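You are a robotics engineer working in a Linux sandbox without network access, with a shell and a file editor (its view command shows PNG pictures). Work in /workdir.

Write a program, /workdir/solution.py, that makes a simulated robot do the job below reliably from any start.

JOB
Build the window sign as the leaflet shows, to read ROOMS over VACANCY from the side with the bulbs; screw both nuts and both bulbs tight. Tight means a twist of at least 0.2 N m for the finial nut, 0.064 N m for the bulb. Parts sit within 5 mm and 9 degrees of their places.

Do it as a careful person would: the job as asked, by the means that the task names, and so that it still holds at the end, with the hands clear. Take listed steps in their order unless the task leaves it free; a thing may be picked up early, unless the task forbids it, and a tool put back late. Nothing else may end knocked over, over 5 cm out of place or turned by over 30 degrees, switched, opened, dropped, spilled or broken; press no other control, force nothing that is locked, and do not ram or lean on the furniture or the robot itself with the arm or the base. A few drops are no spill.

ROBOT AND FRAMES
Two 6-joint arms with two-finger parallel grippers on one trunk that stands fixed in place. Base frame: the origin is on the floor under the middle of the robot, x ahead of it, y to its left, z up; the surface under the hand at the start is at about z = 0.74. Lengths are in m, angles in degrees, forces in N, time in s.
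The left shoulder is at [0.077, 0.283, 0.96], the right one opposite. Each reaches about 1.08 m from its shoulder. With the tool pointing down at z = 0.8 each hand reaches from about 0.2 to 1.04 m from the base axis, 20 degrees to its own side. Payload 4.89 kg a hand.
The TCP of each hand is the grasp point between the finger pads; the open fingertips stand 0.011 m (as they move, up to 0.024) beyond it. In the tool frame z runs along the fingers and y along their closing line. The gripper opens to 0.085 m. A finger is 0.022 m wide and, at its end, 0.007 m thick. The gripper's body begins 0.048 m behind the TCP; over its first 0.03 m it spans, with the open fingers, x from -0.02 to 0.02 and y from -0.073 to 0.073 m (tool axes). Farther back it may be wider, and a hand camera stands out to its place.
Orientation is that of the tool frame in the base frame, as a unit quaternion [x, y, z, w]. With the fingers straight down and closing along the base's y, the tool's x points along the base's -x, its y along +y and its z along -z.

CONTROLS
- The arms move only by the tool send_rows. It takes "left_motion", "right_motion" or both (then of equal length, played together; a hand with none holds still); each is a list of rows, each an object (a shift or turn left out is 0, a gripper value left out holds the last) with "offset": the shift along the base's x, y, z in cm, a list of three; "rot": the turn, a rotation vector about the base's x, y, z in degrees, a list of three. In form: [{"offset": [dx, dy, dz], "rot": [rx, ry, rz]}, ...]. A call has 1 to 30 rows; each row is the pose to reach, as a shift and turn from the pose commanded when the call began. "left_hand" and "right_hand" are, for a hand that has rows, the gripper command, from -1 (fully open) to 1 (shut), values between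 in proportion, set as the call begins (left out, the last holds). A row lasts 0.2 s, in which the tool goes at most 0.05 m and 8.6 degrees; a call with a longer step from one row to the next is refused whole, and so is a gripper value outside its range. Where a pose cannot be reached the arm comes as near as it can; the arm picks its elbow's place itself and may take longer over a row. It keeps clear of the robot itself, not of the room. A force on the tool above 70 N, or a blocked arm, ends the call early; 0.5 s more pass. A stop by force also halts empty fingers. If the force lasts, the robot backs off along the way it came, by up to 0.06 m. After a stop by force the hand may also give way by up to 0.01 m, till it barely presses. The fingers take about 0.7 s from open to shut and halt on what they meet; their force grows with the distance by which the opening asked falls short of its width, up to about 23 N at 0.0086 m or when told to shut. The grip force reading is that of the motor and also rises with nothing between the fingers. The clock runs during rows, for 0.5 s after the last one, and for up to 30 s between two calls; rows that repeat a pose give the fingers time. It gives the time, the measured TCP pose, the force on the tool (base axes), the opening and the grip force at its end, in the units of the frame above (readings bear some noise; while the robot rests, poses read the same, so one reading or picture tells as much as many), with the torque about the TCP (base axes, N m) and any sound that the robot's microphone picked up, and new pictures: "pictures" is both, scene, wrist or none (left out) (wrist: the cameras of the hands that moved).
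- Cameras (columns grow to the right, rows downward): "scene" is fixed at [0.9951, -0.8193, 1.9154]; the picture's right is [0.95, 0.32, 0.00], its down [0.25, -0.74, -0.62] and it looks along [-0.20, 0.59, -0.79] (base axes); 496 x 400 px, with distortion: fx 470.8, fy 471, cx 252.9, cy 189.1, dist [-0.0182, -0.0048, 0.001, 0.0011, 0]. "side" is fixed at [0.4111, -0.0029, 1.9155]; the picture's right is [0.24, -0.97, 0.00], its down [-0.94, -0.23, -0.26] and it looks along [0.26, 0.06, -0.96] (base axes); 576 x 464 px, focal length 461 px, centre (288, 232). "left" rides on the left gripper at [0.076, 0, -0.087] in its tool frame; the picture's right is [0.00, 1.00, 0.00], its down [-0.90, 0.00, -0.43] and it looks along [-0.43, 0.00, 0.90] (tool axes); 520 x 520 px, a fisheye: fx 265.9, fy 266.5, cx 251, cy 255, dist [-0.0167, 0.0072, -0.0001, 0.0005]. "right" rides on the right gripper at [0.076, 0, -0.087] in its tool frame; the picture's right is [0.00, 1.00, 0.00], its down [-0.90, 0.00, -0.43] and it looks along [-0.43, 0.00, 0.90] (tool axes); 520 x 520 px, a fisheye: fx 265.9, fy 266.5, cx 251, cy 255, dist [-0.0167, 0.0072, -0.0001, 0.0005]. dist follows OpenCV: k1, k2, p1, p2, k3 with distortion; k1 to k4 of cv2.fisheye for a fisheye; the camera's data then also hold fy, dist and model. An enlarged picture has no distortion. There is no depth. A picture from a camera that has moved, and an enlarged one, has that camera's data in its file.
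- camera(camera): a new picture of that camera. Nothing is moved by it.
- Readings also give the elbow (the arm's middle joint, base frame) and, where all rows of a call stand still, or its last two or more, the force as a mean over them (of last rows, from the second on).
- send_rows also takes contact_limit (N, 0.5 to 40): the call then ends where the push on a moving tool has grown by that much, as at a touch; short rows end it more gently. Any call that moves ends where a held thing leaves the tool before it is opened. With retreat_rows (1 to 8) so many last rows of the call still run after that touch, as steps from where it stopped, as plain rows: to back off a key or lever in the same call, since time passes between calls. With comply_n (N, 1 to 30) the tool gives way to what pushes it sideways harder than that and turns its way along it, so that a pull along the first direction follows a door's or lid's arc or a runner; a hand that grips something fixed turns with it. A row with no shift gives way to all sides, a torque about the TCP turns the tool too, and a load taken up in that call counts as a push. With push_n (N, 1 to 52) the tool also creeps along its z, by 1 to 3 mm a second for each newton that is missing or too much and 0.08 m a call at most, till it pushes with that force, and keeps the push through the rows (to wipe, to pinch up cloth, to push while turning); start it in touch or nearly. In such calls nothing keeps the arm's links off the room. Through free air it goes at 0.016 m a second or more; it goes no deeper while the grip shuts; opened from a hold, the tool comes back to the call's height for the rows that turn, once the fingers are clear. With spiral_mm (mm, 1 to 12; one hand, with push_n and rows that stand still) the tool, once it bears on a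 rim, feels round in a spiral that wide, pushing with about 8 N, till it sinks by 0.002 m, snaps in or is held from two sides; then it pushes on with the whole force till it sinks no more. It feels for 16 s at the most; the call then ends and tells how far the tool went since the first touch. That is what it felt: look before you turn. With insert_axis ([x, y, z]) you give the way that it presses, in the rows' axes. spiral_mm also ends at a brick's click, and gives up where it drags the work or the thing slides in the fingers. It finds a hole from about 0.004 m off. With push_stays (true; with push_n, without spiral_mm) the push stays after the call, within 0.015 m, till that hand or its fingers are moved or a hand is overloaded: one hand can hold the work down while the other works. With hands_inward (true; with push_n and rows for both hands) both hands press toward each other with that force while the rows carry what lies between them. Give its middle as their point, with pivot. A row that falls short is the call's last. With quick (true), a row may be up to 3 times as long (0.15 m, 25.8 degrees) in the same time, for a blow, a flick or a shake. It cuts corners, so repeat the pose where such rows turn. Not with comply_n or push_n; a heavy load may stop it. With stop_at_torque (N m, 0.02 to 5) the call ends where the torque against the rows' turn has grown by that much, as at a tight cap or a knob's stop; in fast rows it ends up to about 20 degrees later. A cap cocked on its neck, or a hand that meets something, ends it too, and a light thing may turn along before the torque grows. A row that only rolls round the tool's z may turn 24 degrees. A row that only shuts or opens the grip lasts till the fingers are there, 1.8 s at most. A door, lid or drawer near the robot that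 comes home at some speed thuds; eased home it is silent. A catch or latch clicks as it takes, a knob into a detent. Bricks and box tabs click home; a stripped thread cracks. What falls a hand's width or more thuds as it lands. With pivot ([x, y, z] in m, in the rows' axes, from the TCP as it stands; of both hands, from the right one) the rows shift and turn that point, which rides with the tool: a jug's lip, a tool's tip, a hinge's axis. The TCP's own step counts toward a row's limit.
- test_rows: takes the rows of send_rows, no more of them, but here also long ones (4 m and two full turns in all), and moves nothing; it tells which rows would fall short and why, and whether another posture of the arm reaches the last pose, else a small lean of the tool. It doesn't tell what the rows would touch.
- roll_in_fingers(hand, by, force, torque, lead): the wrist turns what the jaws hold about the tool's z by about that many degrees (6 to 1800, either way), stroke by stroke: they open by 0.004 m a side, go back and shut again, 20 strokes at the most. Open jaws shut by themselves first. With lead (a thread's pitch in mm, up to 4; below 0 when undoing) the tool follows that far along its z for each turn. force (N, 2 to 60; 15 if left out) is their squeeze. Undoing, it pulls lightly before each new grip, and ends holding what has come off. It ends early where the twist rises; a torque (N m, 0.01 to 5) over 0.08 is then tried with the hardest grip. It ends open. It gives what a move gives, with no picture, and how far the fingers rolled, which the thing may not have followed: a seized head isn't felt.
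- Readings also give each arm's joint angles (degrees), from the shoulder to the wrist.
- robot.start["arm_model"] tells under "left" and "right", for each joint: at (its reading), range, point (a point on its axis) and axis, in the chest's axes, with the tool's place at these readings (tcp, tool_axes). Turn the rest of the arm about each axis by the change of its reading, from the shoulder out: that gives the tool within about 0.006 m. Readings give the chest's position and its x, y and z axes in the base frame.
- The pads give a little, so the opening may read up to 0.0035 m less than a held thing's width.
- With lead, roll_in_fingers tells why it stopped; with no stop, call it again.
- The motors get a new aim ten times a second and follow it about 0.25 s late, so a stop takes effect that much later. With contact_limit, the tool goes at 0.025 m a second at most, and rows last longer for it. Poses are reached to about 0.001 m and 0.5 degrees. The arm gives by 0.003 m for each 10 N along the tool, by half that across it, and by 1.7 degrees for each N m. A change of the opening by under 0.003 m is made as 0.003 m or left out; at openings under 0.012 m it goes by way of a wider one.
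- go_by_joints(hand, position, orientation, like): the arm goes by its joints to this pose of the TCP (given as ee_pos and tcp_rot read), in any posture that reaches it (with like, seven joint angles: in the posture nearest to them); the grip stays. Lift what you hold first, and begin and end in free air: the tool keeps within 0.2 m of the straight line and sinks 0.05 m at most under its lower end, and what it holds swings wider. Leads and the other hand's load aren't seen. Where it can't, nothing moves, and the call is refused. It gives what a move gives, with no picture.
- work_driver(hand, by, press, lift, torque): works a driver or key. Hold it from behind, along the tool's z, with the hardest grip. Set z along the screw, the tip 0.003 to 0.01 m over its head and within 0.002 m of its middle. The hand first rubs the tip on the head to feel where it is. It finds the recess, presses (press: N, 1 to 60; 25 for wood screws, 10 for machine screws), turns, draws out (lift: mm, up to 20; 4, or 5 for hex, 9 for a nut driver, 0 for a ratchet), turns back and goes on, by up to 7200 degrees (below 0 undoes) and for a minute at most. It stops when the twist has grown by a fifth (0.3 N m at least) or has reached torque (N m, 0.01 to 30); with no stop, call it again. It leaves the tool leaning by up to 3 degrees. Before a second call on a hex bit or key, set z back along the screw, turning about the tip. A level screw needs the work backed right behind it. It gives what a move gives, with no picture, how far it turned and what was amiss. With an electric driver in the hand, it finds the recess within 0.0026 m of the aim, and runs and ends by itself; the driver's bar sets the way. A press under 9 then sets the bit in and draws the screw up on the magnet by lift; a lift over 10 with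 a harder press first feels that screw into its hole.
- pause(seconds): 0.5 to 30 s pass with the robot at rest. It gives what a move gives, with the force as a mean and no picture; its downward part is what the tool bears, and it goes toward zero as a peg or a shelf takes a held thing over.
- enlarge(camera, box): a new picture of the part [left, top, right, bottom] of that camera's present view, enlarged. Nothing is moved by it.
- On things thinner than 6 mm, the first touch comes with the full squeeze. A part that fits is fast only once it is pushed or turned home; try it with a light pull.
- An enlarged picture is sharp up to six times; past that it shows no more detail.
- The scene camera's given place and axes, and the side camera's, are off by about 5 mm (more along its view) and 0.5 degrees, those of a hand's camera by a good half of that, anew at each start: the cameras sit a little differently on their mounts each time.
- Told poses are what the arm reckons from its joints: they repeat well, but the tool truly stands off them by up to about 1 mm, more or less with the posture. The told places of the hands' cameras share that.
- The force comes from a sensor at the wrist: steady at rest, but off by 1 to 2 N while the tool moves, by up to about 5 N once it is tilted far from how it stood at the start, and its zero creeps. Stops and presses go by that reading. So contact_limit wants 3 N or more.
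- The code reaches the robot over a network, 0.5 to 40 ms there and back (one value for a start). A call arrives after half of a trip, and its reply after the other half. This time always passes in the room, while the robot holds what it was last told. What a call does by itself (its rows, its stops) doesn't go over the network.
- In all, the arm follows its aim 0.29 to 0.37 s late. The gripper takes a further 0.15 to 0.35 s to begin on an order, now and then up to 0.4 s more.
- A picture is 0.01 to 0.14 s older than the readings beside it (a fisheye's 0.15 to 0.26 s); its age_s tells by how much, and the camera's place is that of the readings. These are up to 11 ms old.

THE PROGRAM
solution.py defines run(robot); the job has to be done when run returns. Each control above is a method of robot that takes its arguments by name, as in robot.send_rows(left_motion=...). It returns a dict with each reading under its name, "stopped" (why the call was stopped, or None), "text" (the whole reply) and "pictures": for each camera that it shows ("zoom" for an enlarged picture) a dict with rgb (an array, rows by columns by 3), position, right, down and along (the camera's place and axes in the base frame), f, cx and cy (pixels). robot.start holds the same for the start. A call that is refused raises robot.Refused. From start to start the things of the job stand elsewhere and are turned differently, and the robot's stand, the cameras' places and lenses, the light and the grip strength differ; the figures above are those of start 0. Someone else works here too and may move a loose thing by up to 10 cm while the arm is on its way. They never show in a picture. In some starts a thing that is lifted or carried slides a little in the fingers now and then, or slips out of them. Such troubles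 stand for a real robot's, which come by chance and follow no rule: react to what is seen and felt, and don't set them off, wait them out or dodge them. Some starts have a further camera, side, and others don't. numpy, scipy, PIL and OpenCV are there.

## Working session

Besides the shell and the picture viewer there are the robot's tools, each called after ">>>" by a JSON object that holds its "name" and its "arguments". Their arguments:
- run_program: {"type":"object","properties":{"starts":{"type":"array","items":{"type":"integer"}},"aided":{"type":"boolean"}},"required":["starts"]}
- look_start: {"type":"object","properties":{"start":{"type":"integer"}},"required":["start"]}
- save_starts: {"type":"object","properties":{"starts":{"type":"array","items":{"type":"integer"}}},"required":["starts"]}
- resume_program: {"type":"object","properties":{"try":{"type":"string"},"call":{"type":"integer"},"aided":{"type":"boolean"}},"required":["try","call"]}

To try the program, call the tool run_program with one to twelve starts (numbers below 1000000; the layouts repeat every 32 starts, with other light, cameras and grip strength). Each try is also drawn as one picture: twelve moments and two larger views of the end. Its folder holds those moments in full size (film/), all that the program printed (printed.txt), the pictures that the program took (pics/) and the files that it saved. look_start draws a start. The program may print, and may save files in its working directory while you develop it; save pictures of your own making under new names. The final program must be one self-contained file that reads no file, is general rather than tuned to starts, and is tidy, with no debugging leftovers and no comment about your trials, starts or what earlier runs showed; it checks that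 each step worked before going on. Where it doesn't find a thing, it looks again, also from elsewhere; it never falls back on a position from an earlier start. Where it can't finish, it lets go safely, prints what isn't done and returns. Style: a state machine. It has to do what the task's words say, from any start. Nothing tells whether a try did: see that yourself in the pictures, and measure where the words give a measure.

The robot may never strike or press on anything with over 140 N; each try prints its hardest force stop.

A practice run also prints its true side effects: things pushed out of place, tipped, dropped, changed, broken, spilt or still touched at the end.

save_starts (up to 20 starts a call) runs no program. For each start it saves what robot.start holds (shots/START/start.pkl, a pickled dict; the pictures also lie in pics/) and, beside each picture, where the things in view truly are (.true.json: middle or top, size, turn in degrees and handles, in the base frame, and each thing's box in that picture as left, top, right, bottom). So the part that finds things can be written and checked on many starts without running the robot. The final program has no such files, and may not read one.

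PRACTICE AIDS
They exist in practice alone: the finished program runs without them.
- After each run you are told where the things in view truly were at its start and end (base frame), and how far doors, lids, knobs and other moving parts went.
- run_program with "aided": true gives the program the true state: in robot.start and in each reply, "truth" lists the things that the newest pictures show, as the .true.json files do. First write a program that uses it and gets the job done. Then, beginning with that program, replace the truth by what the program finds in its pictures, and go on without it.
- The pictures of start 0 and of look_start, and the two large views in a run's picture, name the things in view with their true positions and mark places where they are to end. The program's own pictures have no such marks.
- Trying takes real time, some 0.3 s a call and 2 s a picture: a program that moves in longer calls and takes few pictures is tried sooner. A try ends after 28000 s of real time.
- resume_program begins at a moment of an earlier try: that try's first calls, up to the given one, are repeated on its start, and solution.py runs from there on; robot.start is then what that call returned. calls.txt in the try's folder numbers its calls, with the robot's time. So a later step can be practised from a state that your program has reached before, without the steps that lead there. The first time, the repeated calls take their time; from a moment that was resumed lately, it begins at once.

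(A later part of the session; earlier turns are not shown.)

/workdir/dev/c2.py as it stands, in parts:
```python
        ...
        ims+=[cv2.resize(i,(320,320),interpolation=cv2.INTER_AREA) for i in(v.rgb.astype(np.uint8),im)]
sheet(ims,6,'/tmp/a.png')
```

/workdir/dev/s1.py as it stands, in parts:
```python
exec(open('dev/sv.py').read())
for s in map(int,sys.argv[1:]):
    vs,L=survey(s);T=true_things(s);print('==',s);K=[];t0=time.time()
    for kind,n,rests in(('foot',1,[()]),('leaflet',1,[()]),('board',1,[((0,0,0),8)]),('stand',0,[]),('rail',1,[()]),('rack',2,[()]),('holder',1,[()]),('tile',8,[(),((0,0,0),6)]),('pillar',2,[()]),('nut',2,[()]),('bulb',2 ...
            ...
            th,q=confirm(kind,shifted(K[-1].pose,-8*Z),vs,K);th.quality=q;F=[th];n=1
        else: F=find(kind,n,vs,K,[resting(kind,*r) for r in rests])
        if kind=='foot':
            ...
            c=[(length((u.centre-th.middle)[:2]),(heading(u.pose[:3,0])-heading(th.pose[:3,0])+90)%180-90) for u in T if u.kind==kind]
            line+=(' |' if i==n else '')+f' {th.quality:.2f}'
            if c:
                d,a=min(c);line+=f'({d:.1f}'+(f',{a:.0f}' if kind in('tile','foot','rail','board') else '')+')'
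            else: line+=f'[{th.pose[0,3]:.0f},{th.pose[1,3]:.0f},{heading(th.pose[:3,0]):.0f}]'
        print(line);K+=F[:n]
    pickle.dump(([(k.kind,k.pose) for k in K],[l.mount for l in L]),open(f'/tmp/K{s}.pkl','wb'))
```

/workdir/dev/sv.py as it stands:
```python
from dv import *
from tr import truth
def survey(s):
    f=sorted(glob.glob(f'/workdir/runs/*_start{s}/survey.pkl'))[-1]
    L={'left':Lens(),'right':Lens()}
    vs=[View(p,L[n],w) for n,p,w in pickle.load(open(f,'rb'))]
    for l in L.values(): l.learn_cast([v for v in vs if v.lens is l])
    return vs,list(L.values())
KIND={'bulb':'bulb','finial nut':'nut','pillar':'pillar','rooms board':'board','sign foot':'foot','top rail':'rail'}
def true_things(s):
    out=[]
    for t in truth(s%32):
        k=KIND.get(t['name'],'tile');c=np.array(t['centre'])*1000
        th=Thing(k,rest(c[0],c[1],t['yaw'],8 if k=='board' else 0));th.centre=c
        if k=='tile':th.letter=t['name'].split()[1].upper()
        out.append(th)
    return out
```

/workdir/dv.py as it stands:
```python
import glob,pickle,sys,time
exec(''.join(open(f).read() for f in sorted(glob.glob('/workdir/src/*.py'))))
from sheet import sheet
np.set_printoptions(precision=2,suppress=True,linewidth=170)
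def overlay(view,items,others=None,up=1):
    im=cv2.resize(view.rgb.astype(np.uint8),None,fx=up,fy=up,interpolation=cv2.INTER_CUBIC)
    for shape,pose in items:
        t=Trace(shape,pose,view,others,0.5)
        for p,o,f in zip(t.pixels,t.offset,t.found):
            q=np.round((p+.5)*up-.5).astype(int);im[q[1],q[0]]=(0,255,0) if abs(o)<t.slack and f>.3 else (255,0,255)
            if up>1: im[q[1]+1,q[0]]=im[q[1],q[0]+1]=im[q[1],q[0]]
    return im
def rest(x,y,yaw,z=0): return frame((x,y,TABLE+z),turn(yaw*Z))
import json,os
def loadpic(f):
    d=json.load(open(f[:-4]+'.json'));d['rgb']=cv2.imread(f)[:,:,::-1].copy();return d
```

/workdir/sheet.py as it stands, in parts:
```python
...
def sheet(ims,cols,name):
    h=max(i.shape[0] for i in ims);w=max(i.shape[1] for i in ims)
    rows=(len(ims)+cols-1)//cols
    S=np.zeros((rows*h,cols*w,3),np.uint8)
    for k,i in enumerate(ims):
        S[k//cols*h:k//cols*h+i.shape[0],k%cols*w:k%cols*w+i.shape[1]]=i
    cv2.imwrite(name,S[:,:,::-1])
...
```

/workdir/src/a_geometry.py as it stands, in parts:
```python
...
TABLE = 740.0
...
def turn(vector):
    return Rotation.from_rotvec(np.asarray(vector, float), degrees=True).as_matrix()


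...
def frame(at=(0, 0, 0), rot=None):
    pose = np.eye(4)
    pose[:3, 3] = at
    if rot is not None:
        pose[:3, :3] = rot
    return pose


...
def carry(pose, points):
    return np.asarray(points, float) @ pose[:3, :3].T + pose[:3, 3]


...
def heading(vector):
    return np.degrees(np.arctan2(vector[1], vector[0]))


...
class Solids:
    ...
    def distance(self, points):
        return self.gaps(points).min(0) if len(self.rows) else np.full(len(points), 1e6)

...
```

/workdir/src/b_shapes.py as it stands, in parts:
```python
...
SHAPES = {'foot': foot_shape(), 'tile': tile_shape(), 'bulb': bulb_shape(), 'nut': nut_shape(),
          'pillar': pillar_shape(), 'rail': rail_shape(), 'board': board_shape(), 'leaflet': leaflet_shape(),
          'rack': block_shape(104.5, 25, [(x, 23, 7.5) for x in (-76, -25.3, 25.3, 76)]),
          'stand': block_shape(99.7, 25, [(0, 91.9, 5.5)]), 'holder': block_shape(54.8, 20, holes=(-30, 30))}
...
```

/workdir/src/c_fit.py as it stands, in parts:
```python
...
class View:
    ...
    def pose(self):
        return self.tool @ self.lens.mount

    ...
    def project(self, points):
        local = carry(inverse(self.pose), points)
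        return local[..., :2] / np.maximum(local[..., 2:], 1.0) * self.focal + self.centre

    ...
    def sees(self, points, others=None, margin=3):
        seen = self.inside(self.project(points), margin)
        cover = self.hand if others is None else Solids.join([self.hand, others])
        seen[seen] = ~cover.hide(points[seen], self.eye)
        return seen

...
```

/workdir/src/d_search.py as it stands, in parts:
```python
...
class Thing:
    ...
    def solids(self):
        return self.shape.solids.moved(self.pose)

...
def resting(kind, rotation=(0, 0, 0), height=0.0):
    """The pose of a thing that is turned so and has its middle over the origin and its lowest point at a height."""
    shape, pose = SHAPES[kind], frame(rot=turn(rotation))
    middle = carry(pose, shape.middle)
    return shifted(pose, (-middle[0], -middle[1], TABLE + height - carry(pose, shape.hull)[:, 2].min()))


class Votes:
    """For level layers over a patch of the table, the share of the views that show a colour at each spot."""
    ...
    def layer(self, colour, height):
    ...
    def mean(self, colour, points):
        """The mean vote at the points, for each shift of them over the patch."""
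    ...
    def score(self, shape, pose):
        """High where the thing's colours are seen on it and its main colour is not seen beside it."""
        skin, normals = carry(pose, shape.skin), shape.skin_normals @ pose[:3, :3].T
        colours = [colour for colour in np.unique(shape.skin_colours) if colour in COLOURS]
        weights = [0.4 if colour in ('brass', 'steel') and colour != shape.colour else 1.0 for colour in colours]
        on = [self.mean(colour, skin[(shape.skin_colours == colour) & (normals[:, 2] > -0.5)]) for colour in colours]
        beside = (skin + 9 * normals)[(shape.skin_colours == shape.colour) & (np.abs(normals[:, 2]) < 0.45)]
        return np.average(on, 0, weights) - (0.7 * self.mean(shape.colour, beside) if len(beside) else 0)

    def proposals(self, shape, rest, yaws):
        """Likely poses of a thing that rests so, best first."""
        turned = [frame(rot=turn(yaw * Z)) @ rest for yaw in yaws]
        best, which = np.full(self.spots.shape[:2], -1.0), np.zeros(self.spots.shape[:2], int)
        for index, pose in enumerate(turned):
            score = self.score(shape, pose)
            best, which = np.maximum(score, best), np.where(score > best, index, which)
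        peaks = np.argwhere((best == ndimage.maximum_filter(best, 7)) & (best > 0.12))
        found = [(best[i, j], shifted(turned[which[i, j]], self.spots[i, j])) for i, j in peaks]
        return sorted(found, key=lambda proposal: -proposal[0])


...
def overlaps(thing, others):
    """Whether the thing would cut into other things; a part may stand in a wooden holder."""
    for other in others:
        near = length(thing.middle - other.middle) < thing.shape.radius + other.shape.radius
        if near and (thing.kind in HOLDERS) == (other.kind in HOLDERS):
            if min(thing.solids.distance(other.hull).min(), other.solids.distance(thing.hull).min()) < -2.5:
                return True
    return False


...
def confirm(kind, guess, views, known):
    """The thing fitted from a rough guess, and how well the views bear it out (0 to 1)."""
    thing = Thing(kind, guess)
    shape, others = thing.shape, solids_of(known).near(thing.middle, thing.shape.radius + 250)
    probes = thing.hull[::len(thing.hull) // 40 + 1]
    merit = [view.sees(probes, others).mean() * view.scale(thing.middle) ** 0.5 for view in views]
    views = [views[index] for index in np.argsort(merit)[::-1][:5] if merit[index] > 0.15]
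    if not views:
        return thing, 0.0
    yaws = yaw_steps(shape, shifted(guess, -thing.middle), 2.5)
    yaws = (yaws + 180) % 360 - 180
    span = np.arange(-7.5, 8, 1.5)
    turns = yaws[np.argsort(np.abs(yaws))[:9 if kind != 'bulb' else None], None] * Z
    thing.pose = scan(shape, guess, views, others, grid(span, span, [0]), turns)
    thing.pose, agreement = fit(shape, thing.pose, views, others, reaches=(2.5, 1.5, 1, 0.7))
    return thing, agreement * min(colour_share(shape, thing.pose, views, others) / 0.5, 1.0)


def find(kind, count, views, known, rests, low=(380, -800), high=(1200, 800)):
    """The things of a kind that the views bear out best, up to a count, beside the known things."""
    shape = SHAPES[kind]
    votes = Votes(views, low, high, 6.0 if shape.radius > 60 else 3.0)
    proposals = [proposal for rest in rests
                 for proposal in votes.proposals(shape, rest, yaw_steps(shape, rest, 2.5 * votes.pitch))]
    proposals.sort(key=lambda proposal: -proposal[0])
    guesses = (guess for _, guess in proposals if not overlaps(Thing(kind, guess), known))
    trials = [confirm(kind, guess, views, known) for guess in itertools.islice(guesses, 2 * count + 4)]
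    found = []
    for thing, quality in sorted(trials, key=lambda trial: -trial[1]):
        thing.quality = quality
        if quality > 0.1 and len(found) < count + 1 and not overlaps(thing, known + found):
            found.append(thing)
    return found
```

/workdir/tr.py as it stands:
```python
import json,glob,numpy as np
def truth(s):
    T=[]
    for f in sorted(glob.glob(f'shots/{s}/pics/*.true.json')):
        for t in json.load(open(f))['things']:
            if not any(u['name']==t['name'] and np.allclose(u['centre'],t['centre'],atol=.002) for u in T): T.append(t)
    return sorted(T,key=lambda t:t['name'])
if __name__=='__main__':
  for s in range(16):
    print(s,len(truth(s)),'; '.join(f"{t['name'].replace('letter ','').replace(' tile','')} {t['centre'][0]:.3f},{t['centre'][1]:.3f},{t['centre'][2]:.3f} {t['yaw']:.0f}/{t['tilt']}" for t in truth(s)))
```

```bash
cd /workdir; python - <<'E'
p='/workdir/src/d_search.py';s=open(p).read()
s=s.replace("(0.7 * self.mean(shape.colour, beside) if len(beside) else 0)","(self.mean(shape.colour, beside) if len(beside) else 0)")
s=s.replace("""            if min(thing.solids.distance(other.hull).min(), other.solids.distance(thing.hull).min()) < -2.5:
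                return True
""","""            pairs = ((thing, other), (other, thing))
            if any(one.solids.distance(np.vstack([two.hull, two.middle])).min() < -2.5 for one, two in pairs):
                return True
""")
s=s.replace("""        peaks = np.argwhere((best == ndimage.maximum_filter(best, 7)) & (best > 0.12))
""","""        on_table = ndimage.maximum_filter(ndimage.uniform_filter(self.layer('paper', TABLE), 5), 31) > 0.5
        peaks = np.argwhere((best == ndimage.maximum_filter(best, 7)) & (best > 0.05) & on_table)
""")
s=s.replace("    span = np.arange(-7.5, 8, 1.5)\n","    span = 1.5 * np.arange(-8, 9) if shape.radius > 60 else 1.5 * np.arange(-5, 6)\n")
open(p,'w').write(s)
p='/workdir/dev/s1.py';s=open(p).read()
s=s.replace("line+=(' |' if i==n else '')+f' {th.quality:.2f}'","line+=(' |' if i==n else '')+f' {th.quality:.2f}'").replace("print(line);K","print(line,end='; ');K").replace("print('==',s)","print('\\n==',s)").replace("else: line+=f'[{th.pose[0,3]:.0f},{th.pose[1,3]:.0f},{heading(th.pose[:3,0]):.0f}]'","")
open(p,'w').write(s)
E
python dev/s1.py 39 34 32 37 40 > /tmp/o1 & python dev/s1.py 35 36 33 38 > /tmp/o2; wait; cat /tmp/o1 /tmp/o2
```

```text
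== 39
foot 5s: 0.58(0.9,0); leaflet 4s: 0.99 | 0.19; board 2s: 0.75(0.8,0); stand 0s: 0.93; rail 2s: 0.88(0.4,0) | 0.12(500.5,-3); rack 2s: 0.86 0.69 | 0.26; holder 3s: 0.92; tile 7s: 0.98(0.1,-0) 0.96(0.8,-0) 0.95(0.5,-0) 0.95(0.9,0) 0.92(135.4,88) 0.90(0.8,-1) 0.90(0.8,0) 0.80(0.8,-0) | 0.54(463.9,-2); pillar 2s: 0.90(1.4) 0.89(0.4) | 0.25(108.4); nut 1s: 0.90(0.3) 0.82(0.3) | 0.20(217.7); bulb 7s: 0.93(0.5) 0.90(1.0) | 0.67(15.0); 
== 34
foot 7s: 0.49(0.6,0); leaflet 4s: 0.82; board 2s: 0.79(2.3,-0); stand 0s: 0.89; rail 2s: 0.76(0.9,0) | 0.23(260.6,1); rack 2s: 0.86 0.84; holder 3s: 0.67; tile 7s: 0.97(1.9,0) 0.97(1.9,0) 0.97(67.1,-76) 0.91(2.4,0) 0.90(1.3,-1) 0.86(1.5,-1) 0.62(0.8,0) 0.47(841.1,19) | 0.43(748.9,9); pillar 2s: 0.76(1.8) 0.75(2.3) | 0.24(240.6); nut 1s: 0.82(0.8) 0.68(1.5) | 0.20(435.1); bulb 5s: 0.92(1.9) 0.84(2.3) | 0.79(14.8); 
== 32
foot 6s: 0.50(2.3,0); leaflet 4s: 0.77 | 0.24; board 2s: 0.43(2.6,0) | 0.22(1177.5,-71); stand 0s: 0.68; rail 2s: 0.55(4.3,0) | 0.23(434.1,5); rack 2s: 0.87 0.79 | 0.12; holder 3s: 0.49; tile 7s: 0.97(99.0,-75) 0.95(1.1,-1) 0.94(1.9,0) 0.92(2.6,0) 0.87(1.6,-0) 0.85(1.4,-1) 0.46(316.0,-77) 0.44(316.4,-25) | 0.29(501.0,-36); pillar 2s: 0.88(2.1) 0.78(2.3) | 0.27(783.8); nut 1s: 0.67(1.6) 0.64(2.1) | 0.27(244.4); bulb 7s: 0.57(2.3) 0.45(1.1) | 0.39(15.1); 
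== 37
foot 6s: 0.63(0.6,0); leaflet 3s: 0.99 | 0.19; board 2s: 0.61(5.5,1); stand 0s: 0.95; rail 2s: 0.85(0.1,0) | 0.38(328.8,-4); rack 2s: 0.83 0.81 | 0.24; holder 3s: 0.90; tile 7s: 0.97(0.8,0) 0.96(0.6,-0) 0.95(1.7,-0) 0.92(1.6,0) 0.53(524.4,-75) 0.47(360.7,45) 0.39(429.7,-83) 0.35(783.6,-12) | 0.34(438.1,58); pillar 2s: 0.92(0.8) 0.92(0.7) | 0.62(884.6); nut 1s: 0.88(0.4) 0.84(1.0) | 0.32(172.8); bulb 6s: 0.93(0.7) 0.86(1.0) | 0.67(14.4); 
== 40
foot 7s: 0.50(0.5,0); leaflet 3s: 0.97 | 0.23; board 2s: 0.75(0.6,0); stand 0s: 0.94; rail 2s: 0.72(0.7,-1) | 0.32(406.6,-3); rack 2s: 0.83 0.70 | 0.18; holder 3s: 0.85; tile 6s: 0.97(1.4,-0) 0.94(0.6,-1) 0.91(0.6,0) 0.91(0.5,-0) 0.87(0.6,1) 0.77(1.0,1) 0.76(0.6,0) 0.47(335.5,81) | 0.37(394.9,11); pillar 2s: 0.91(0.2) 0.89(0.3) | 0.31(375.0); nut 1s: 0.88(0.8) 0.86(0.8) | 0.18(188.2); bulb 5s: 0.84(0.7) 0.75(0.6); 
== 35
foot 5s: 0.63(1.1,0); leaflet 3s: 0.98 | 0.23; board 2s: 0.82(1.9,-0); stand 0s: 0.85; rail 2s: 0.91(1.1,0) | 0.30(333.3,-0); rack 2s: 0.85 0.84 | 0.22; holder 3s: 0.85; tile 6s: 0.68(885.0,84) 0.63(872.7,40) 0.45(316.2,-82) 0.36(347.7,2) 0.33(681.8,-45) 0.28(388.9,31) 0.26(870.4,89) 0.25(909.8,-34) | 0.21(367.4,0); pillar 2s: 0.93(1.0) 0.87(1.5) | 0.59(406.0); nut 1s: 0.87(1.6) 0.79(1.6) | 0.34(77.5); bulb 6s: 0.87(1.0) 0.83(1.0) | 0.68(15.6); 
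== 36
foot 8s: 0.55(1.1,0); leaflet 4s: 0.89 | 0.11; board 2s: 0.81(0.6,0) | 0.23(1164.9,75); stand 0s: 0.94; rail 2s: 0.77(0.9,-0) | 0.28(277.2,2); rack 2s: 0.74 0.59 | 0.21; holder 3s: 0.87; tile 7s: 0.75(1.8,-2) 0.67(1.3,4) 0.65(2.5,-2) 0.64(3.3,-3) 0.37(301.6,72) 0.36(885.5,-82) 0.35(615.6,-65) 0.33(307.2,42) | 0.32(330.2,72); pillar 2s: 0.94(0.6) 0.86(0.5) | 0.29(314.5); nut 1s: 0.90(0.6) 0.81(0.4) | 0.29(388.6); bulb 7s: 0.94(0.5) 0.82(0.8) | 0.77(14.4); 
== 33
foot 7s: 0.75(0.1,-0); leaflet 4s: 0.99 | 0.11; board 2s: 0.57(10.9,1); stand 0s: 0.97; rail 2s: 0.80(0.2,0); rack 2s: 0.85 0.78 | 0.22; holder 3s: 0.85; tile 6s: 0.96(0.3,-1) 0.96(0.8,0) 0.95(81.1,4) 0.92(0.9,-1) 0.92(0.3,0) 0.89(1.2,0) 0.35(287.9,33) 0.33(385.7,63) | 0.21(297.5,-5); pillar 2s: 0.85(0.4) 0.84(0.5) | 0.44(1022.4); nut 1s: 0.82(0.4) 0.78(0.1) | 0.22(654.9); bulb 8s: 0.86(1.0) 0.84(0.3) | 0.64(14.5); 
== 38
foot 5s: 0.68(0.7,-0); leaflet 3s: 0.99 | 0.32; board 2s: 0.78(0.4,-1); stand 0s: 0.96; rail 2s: 0.87(0.6,-1) | 0.26(701.1,90); rack 2s: 0.84 0.70 | 0.26; holder 3s: 0.90; tile 7s: 0.98(0.7,-0) 0.96(0.4,0) 0.94(1.0,-0) 0.92(1.0,0) 0.92(0.8,-0) 0.91(81.4,39) 0.89(0.7,0) 0.62(503.4,60) | 0.33(458.4,31); pillar 2s: 0.90(0.3) 0.90(0.4) | 0.20(112.5); nut 1s: 0.87(0.3) 0.83(0.6) | 0.19(90.8); bulb 6s: 0.90(0.2) 0.86(0.2) | 0.74(14.2); 
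```

```bash
cd /workdir; cat > dev/s2.py <<'E'
exec(open('dev/sv.py').read())
ims=[]
for s in (35,36):
    vs,L=survey(s);K,M=pickle.load(open(f'/tmp/K{s}.pkl','rb'))
    for l,m in zip(L,M): l.mount=m
    V=Votes(vs,(380,-800),(1200,800),3);S=SHAPES['tile'];r=resting('tile')
    best=np.max([V.score(S,frame(rot=turn(y*Z))@r) for y in range(0,180,20)],0)
    for a in (V.layer('cream',TABLE+10),V.layer('cream',TABLE+60),best*2,V.layer('paper',TABLE)):
        im=np.repeat((np.clip(a,0,1)*255).astype(np.uint8)[...,None],3,2)
        for t in true_things(s):
            if t.kind=='tile':cv2.circle(im,(int((t.centre[1]+800)/3),int((t.centre[0]-380)/3)),10,(255,0,0))
        ims.append(im)
sheet(ims,2,'/tmp/a.png')
E
python dev/s2.py
```

```text
(no output)
```

View /tmp/a.png

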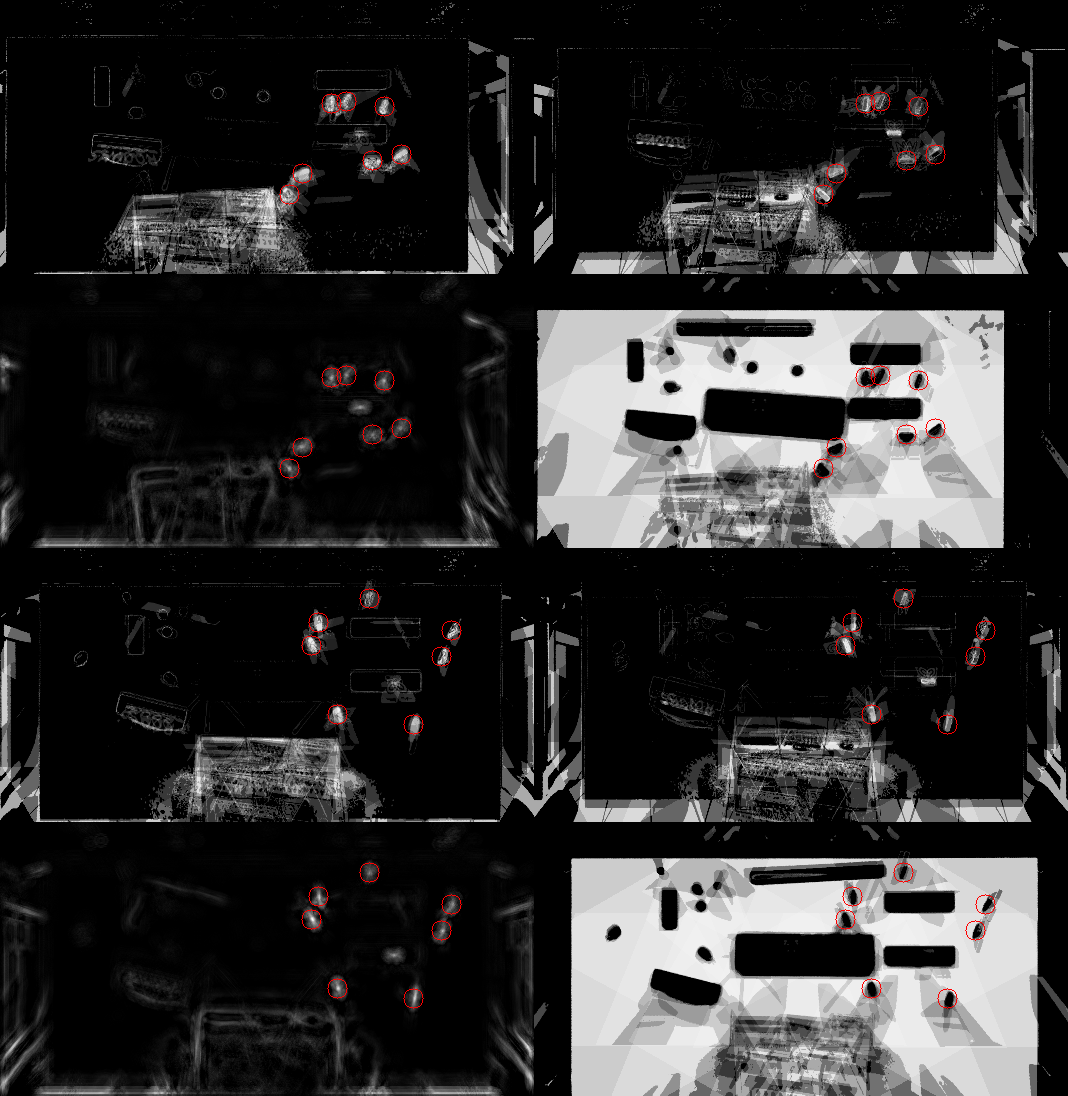

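```bash
cd /workdir; python - <<'E'
p='/workdir/src/d_search.py';s=open(p).read()
s=s.replace("- (self.mean(shape.colour, beside) if len(beside) else 0)","- (0.7 * self.mean(shape.colour, beside) if len(beside) else 0)")
s=s.replace("np.vstack([two.hull, two.middle])","np.vstack([two.hull, two.solids.middle])")
s=s.replace("""        on_table = ndimage.maximum_filter(ndimage.uniform_filter(self.layer('paper', TABLE), 5), 31) > 0.5
        peaks = np.argwhere((best == ndimage.maximum_filter(best, 7)) & (best > 0.05) & on_table)
""","""        peaks = np.argwhere((best == ndimage.maximum_filter(best, 7)) & (best > 0.08))
""")
s=s.replace("def find(kind, count, views, known, rests, low=(380, -800), high=(1200, 800)):",'''def table_top(views):
    """The near and the far corner of the part of the table on which things can stand."""
    votes = Votes(views, (300, -900), (1400, 900), 6.0)
    patches, _ = ndimage.label(votes.layer('paper', TABLE) > 0.6)
    spots = votes.spots[patches == np.bincount(patches[patches > 0], minlength=1).argmax(), :2]
    return np.percentile(spots, 0.3, 0), np.percentile(spots, 99.7, 0) - (50, 0)


def find(kind, count, views, known, rests, low, high):''')
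open(p,'w').write(s)
p='/workdir/dev/s1.py';s=open(p).read()
s=s.replace("for r in rests])","for r in rests],*top)").replace("K=[];","K=[];top=table_top(vs);print(*top);")
open(p,'w').write(s)
E
python dev/s1.py 39 34 32 37 40 > /tmp/o1 & python dev/s1.py 35 36 33 38 > /tmp/o2; wait; cat /tmp/o1 /tmp/o2 | sed 's/foot.*board/board/; s/stand.*tile/tile/'
cat > dev/s3.py <<'E'
exec(open('dev/sv.py').read())
ims=[]
for s in (33,37):
    vs,L=survey(s);K,M=pickle.load(open(f'/tmp/K{s}.pkl','rb'))
    for l,m in zip(L,M): l.mount=m
    b=[p for k,p in K if k=='board'][0];t=[t for t in true_things(s) if t.kind=='board'][0];print(b[:3,3],t.pose[:3,3]);S=SHAPES['board']
    for v in [v for v in vs if v.sees(carry(b,S.hull)).mean()>.5][:4]:
        im=overlay(v,[(S,b)],None,2);c=(v.project(carry(b,S.middle))*2).astype(int).clip(220,820);ims.append(im[c[1]-220:c[1]+220,c[0]-220:c[0]+220])
sheet(ims,4,'/tmp/a.png')
E
python dev/s3.py
```

```text
== 39
[ 540. -738.] [1204.  660.]
board 1s: 0.63(4.8,0); tile 4s: 0.83(0.8,0) 0.76(3.7,-1) 0.74(1.7,-1) 0.68(2.5,0) 0.65(1.7,-1) 0.60(137.8,86) 0.59(1.5,2) 0.58(1.6,8) | 0.39(720.4,-51); pillar 2s: 0.69(4.0) 0.68(4.9) | 0.28(601.4); nut 1s: 0.61(4.1) 0.61(4.4) | 0.19(214.7); bulb 5s: 0.67(4.2) 0.53(3.8); 
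== 34
[ 438. -738.] [1102.  654.]
board 1s: 0.83(2.4,-0); tile 4s: 0.97(1.9,0) 0.97(67.1,-76) 0.96(1.9,0) 0.91(1.3,-1) 0.90(2.5,0) 0.76(1.5,-2) 0.70(0.8,1) 0.62(0.8,0) | 0.55(779.7,-5); pillar 1s: 0.89(1.4) 0.87(1.7) | 0.35(209.5); nut 1s: 0.77(0.9) 0.74(1.6) | 0.22(292.1); bulb 6s: 0.85(1.4) 0.83(1.8); 
== 32
[ 492. -690.] [1150.  708.]
board 1s: 0.41(3.6,0); tile 4s: 0.97(1.7,0) 0.97(99.0,-75) 0.96(1.9,-0) 0.94(1.0,-1) 0.92(2.6,0) 0.86(1.6,-0) 0.85(1.4,-1) 0.84(2.9,-1) | 0.33(795.7,27); pillar 1s: 0.88(2.1) 0.79(2.3) | 0.27(207.4); nut 1s: 0.65(1.4) 0.64(2.0) | 0.28(244.7); bulb 7s: 0.58(1.7) 0.46(1.0); 
== 37
[ 492. -636.] [1150.  750.]
board 2s: 0.63(6.2,-0); tile 4s: 0.97(0.8,0) 0.96(0.6,-0) 0.96(1.2,-2) 0.95(1.7,-0) 0.94(1.9,-1) 0.94(111.9,34) 0.94(1.9,-0) 0.92(1.6,0) | 0.38(818.5,66); pillar 1s: 0.92(0.8) 0.92(0.7) | 0.39(127.4); nut 1s: 0.88(0.4) 0.84(1.0) | 0.32(172.8); bulb 7s: 0.93(0.7) 0.85(1.0); 
== 40
[ 492. -840.] [1156.  558.]
board 1s: 0.72(0.6,0); tile 4s: 0.97(1.4,-0) 0.96(95.5,80) 0.94(0.6,-1) 0.91(0.6,0) 0.90(0.5,0) 0.87(0.6,1) 0.77(1.0,1) 0.77(0.5,0) | 0.60(920.4,82); pillar 1s: 0.91(0.2) 0.89(0.3) | 0.60(482.7); nut 1s: 0.88(0.8) 0.86(0.8) | 0.21(604.1); bulb 5s: 0.84(0.6) 0.74(0.6); 
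== 35
[ 492. -786.] [1150.  606.]
board 1s: 0.81(2.1,-0); tile 4s: 0.97(2.7,0) 0.97(1.8,0) 0.96(90.3,0) 0.93(1.8,0) 0.93(0.5,-0) 0.88(1.6,1) 0.51(870.4,81) 0.38(870.3,19) | 0.34(322.2,-35); pillar 1s: 0.92(1.0) 0.87(1.5) | 0.29(91.5); nut 1s: 0.83(2.0) 0.79(1.6) | 0.31(251.7); bulb 8s: 0.87(1.0) 0.82(1.0); 
== 36
[ 492. -684.] [1144.  702.]
board 1s: 0.81(0.6,0); tile 4s: 0.97(2.1,1) 0.97(1.5,-0) 0.96(143.8,72) 0.93(1.3,0) 0.91(1.6,1) 0.90(1.7,-0) 0.90(1.8,-0) 0.89(0.7,0) | 0.43(929.0,-12); pillar 1s: 0.94(0.6) 0.87(0.5) | 0.44(256.9); nut 1s: 0.90(0.6) 0.85(0.3) | 0.21(270.3); bulb 6s: 0.94(0.5) 0.82(0.8); 
== 33
[ 492. -636.] [1150.  756.]
board 1s: 0.56(10.9,1); tile 4s: 0.96(0.3,-1) 0.96(0.8,0) 0.95(81.1,4) 0.92(0.9,-1) 0.92(0.3,0) 0.88(1.2,0) 0.86(1.4,0) 0.83(0.2,0) | 0.38(869.2,-6); pillar 1s: 0.86(0.4) 0.84(0.5) | 0.29(177.7); nut 1s: 0.81(0.4) 0.78(0.1) | 0.22(654.9); bulb 7s: 0.86(1.1) 0.84(0.3); 
== 38
[ 540. -732.] [1204.  660.]
board 1s: 0.77(0.4,-1); tile 4s: 0.98(0.7,-0) 0.97(1.1,-1) 0.96(0.4,0) 0.92(1.0,0) 0.92(0.8,-0) 0.91(81.4,39) 0.89(0.7,-0) 0.55(1.4,-1) | 0.32(471.8,32); pillar 2s: 0.90(0.5) 0.90(0.3) | 0.36(236.5); nut 1s: 0.87(0.3) 0.83(0.6) | 0.19(90.8); bulb 4s: 0.90(0.2) 0.86(0.2); [ 880.21 -233.78  747.97] [ 885. -224.  748.]
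[ 881.71 -222.83  747.98] [ 881. -229.  748.]
```

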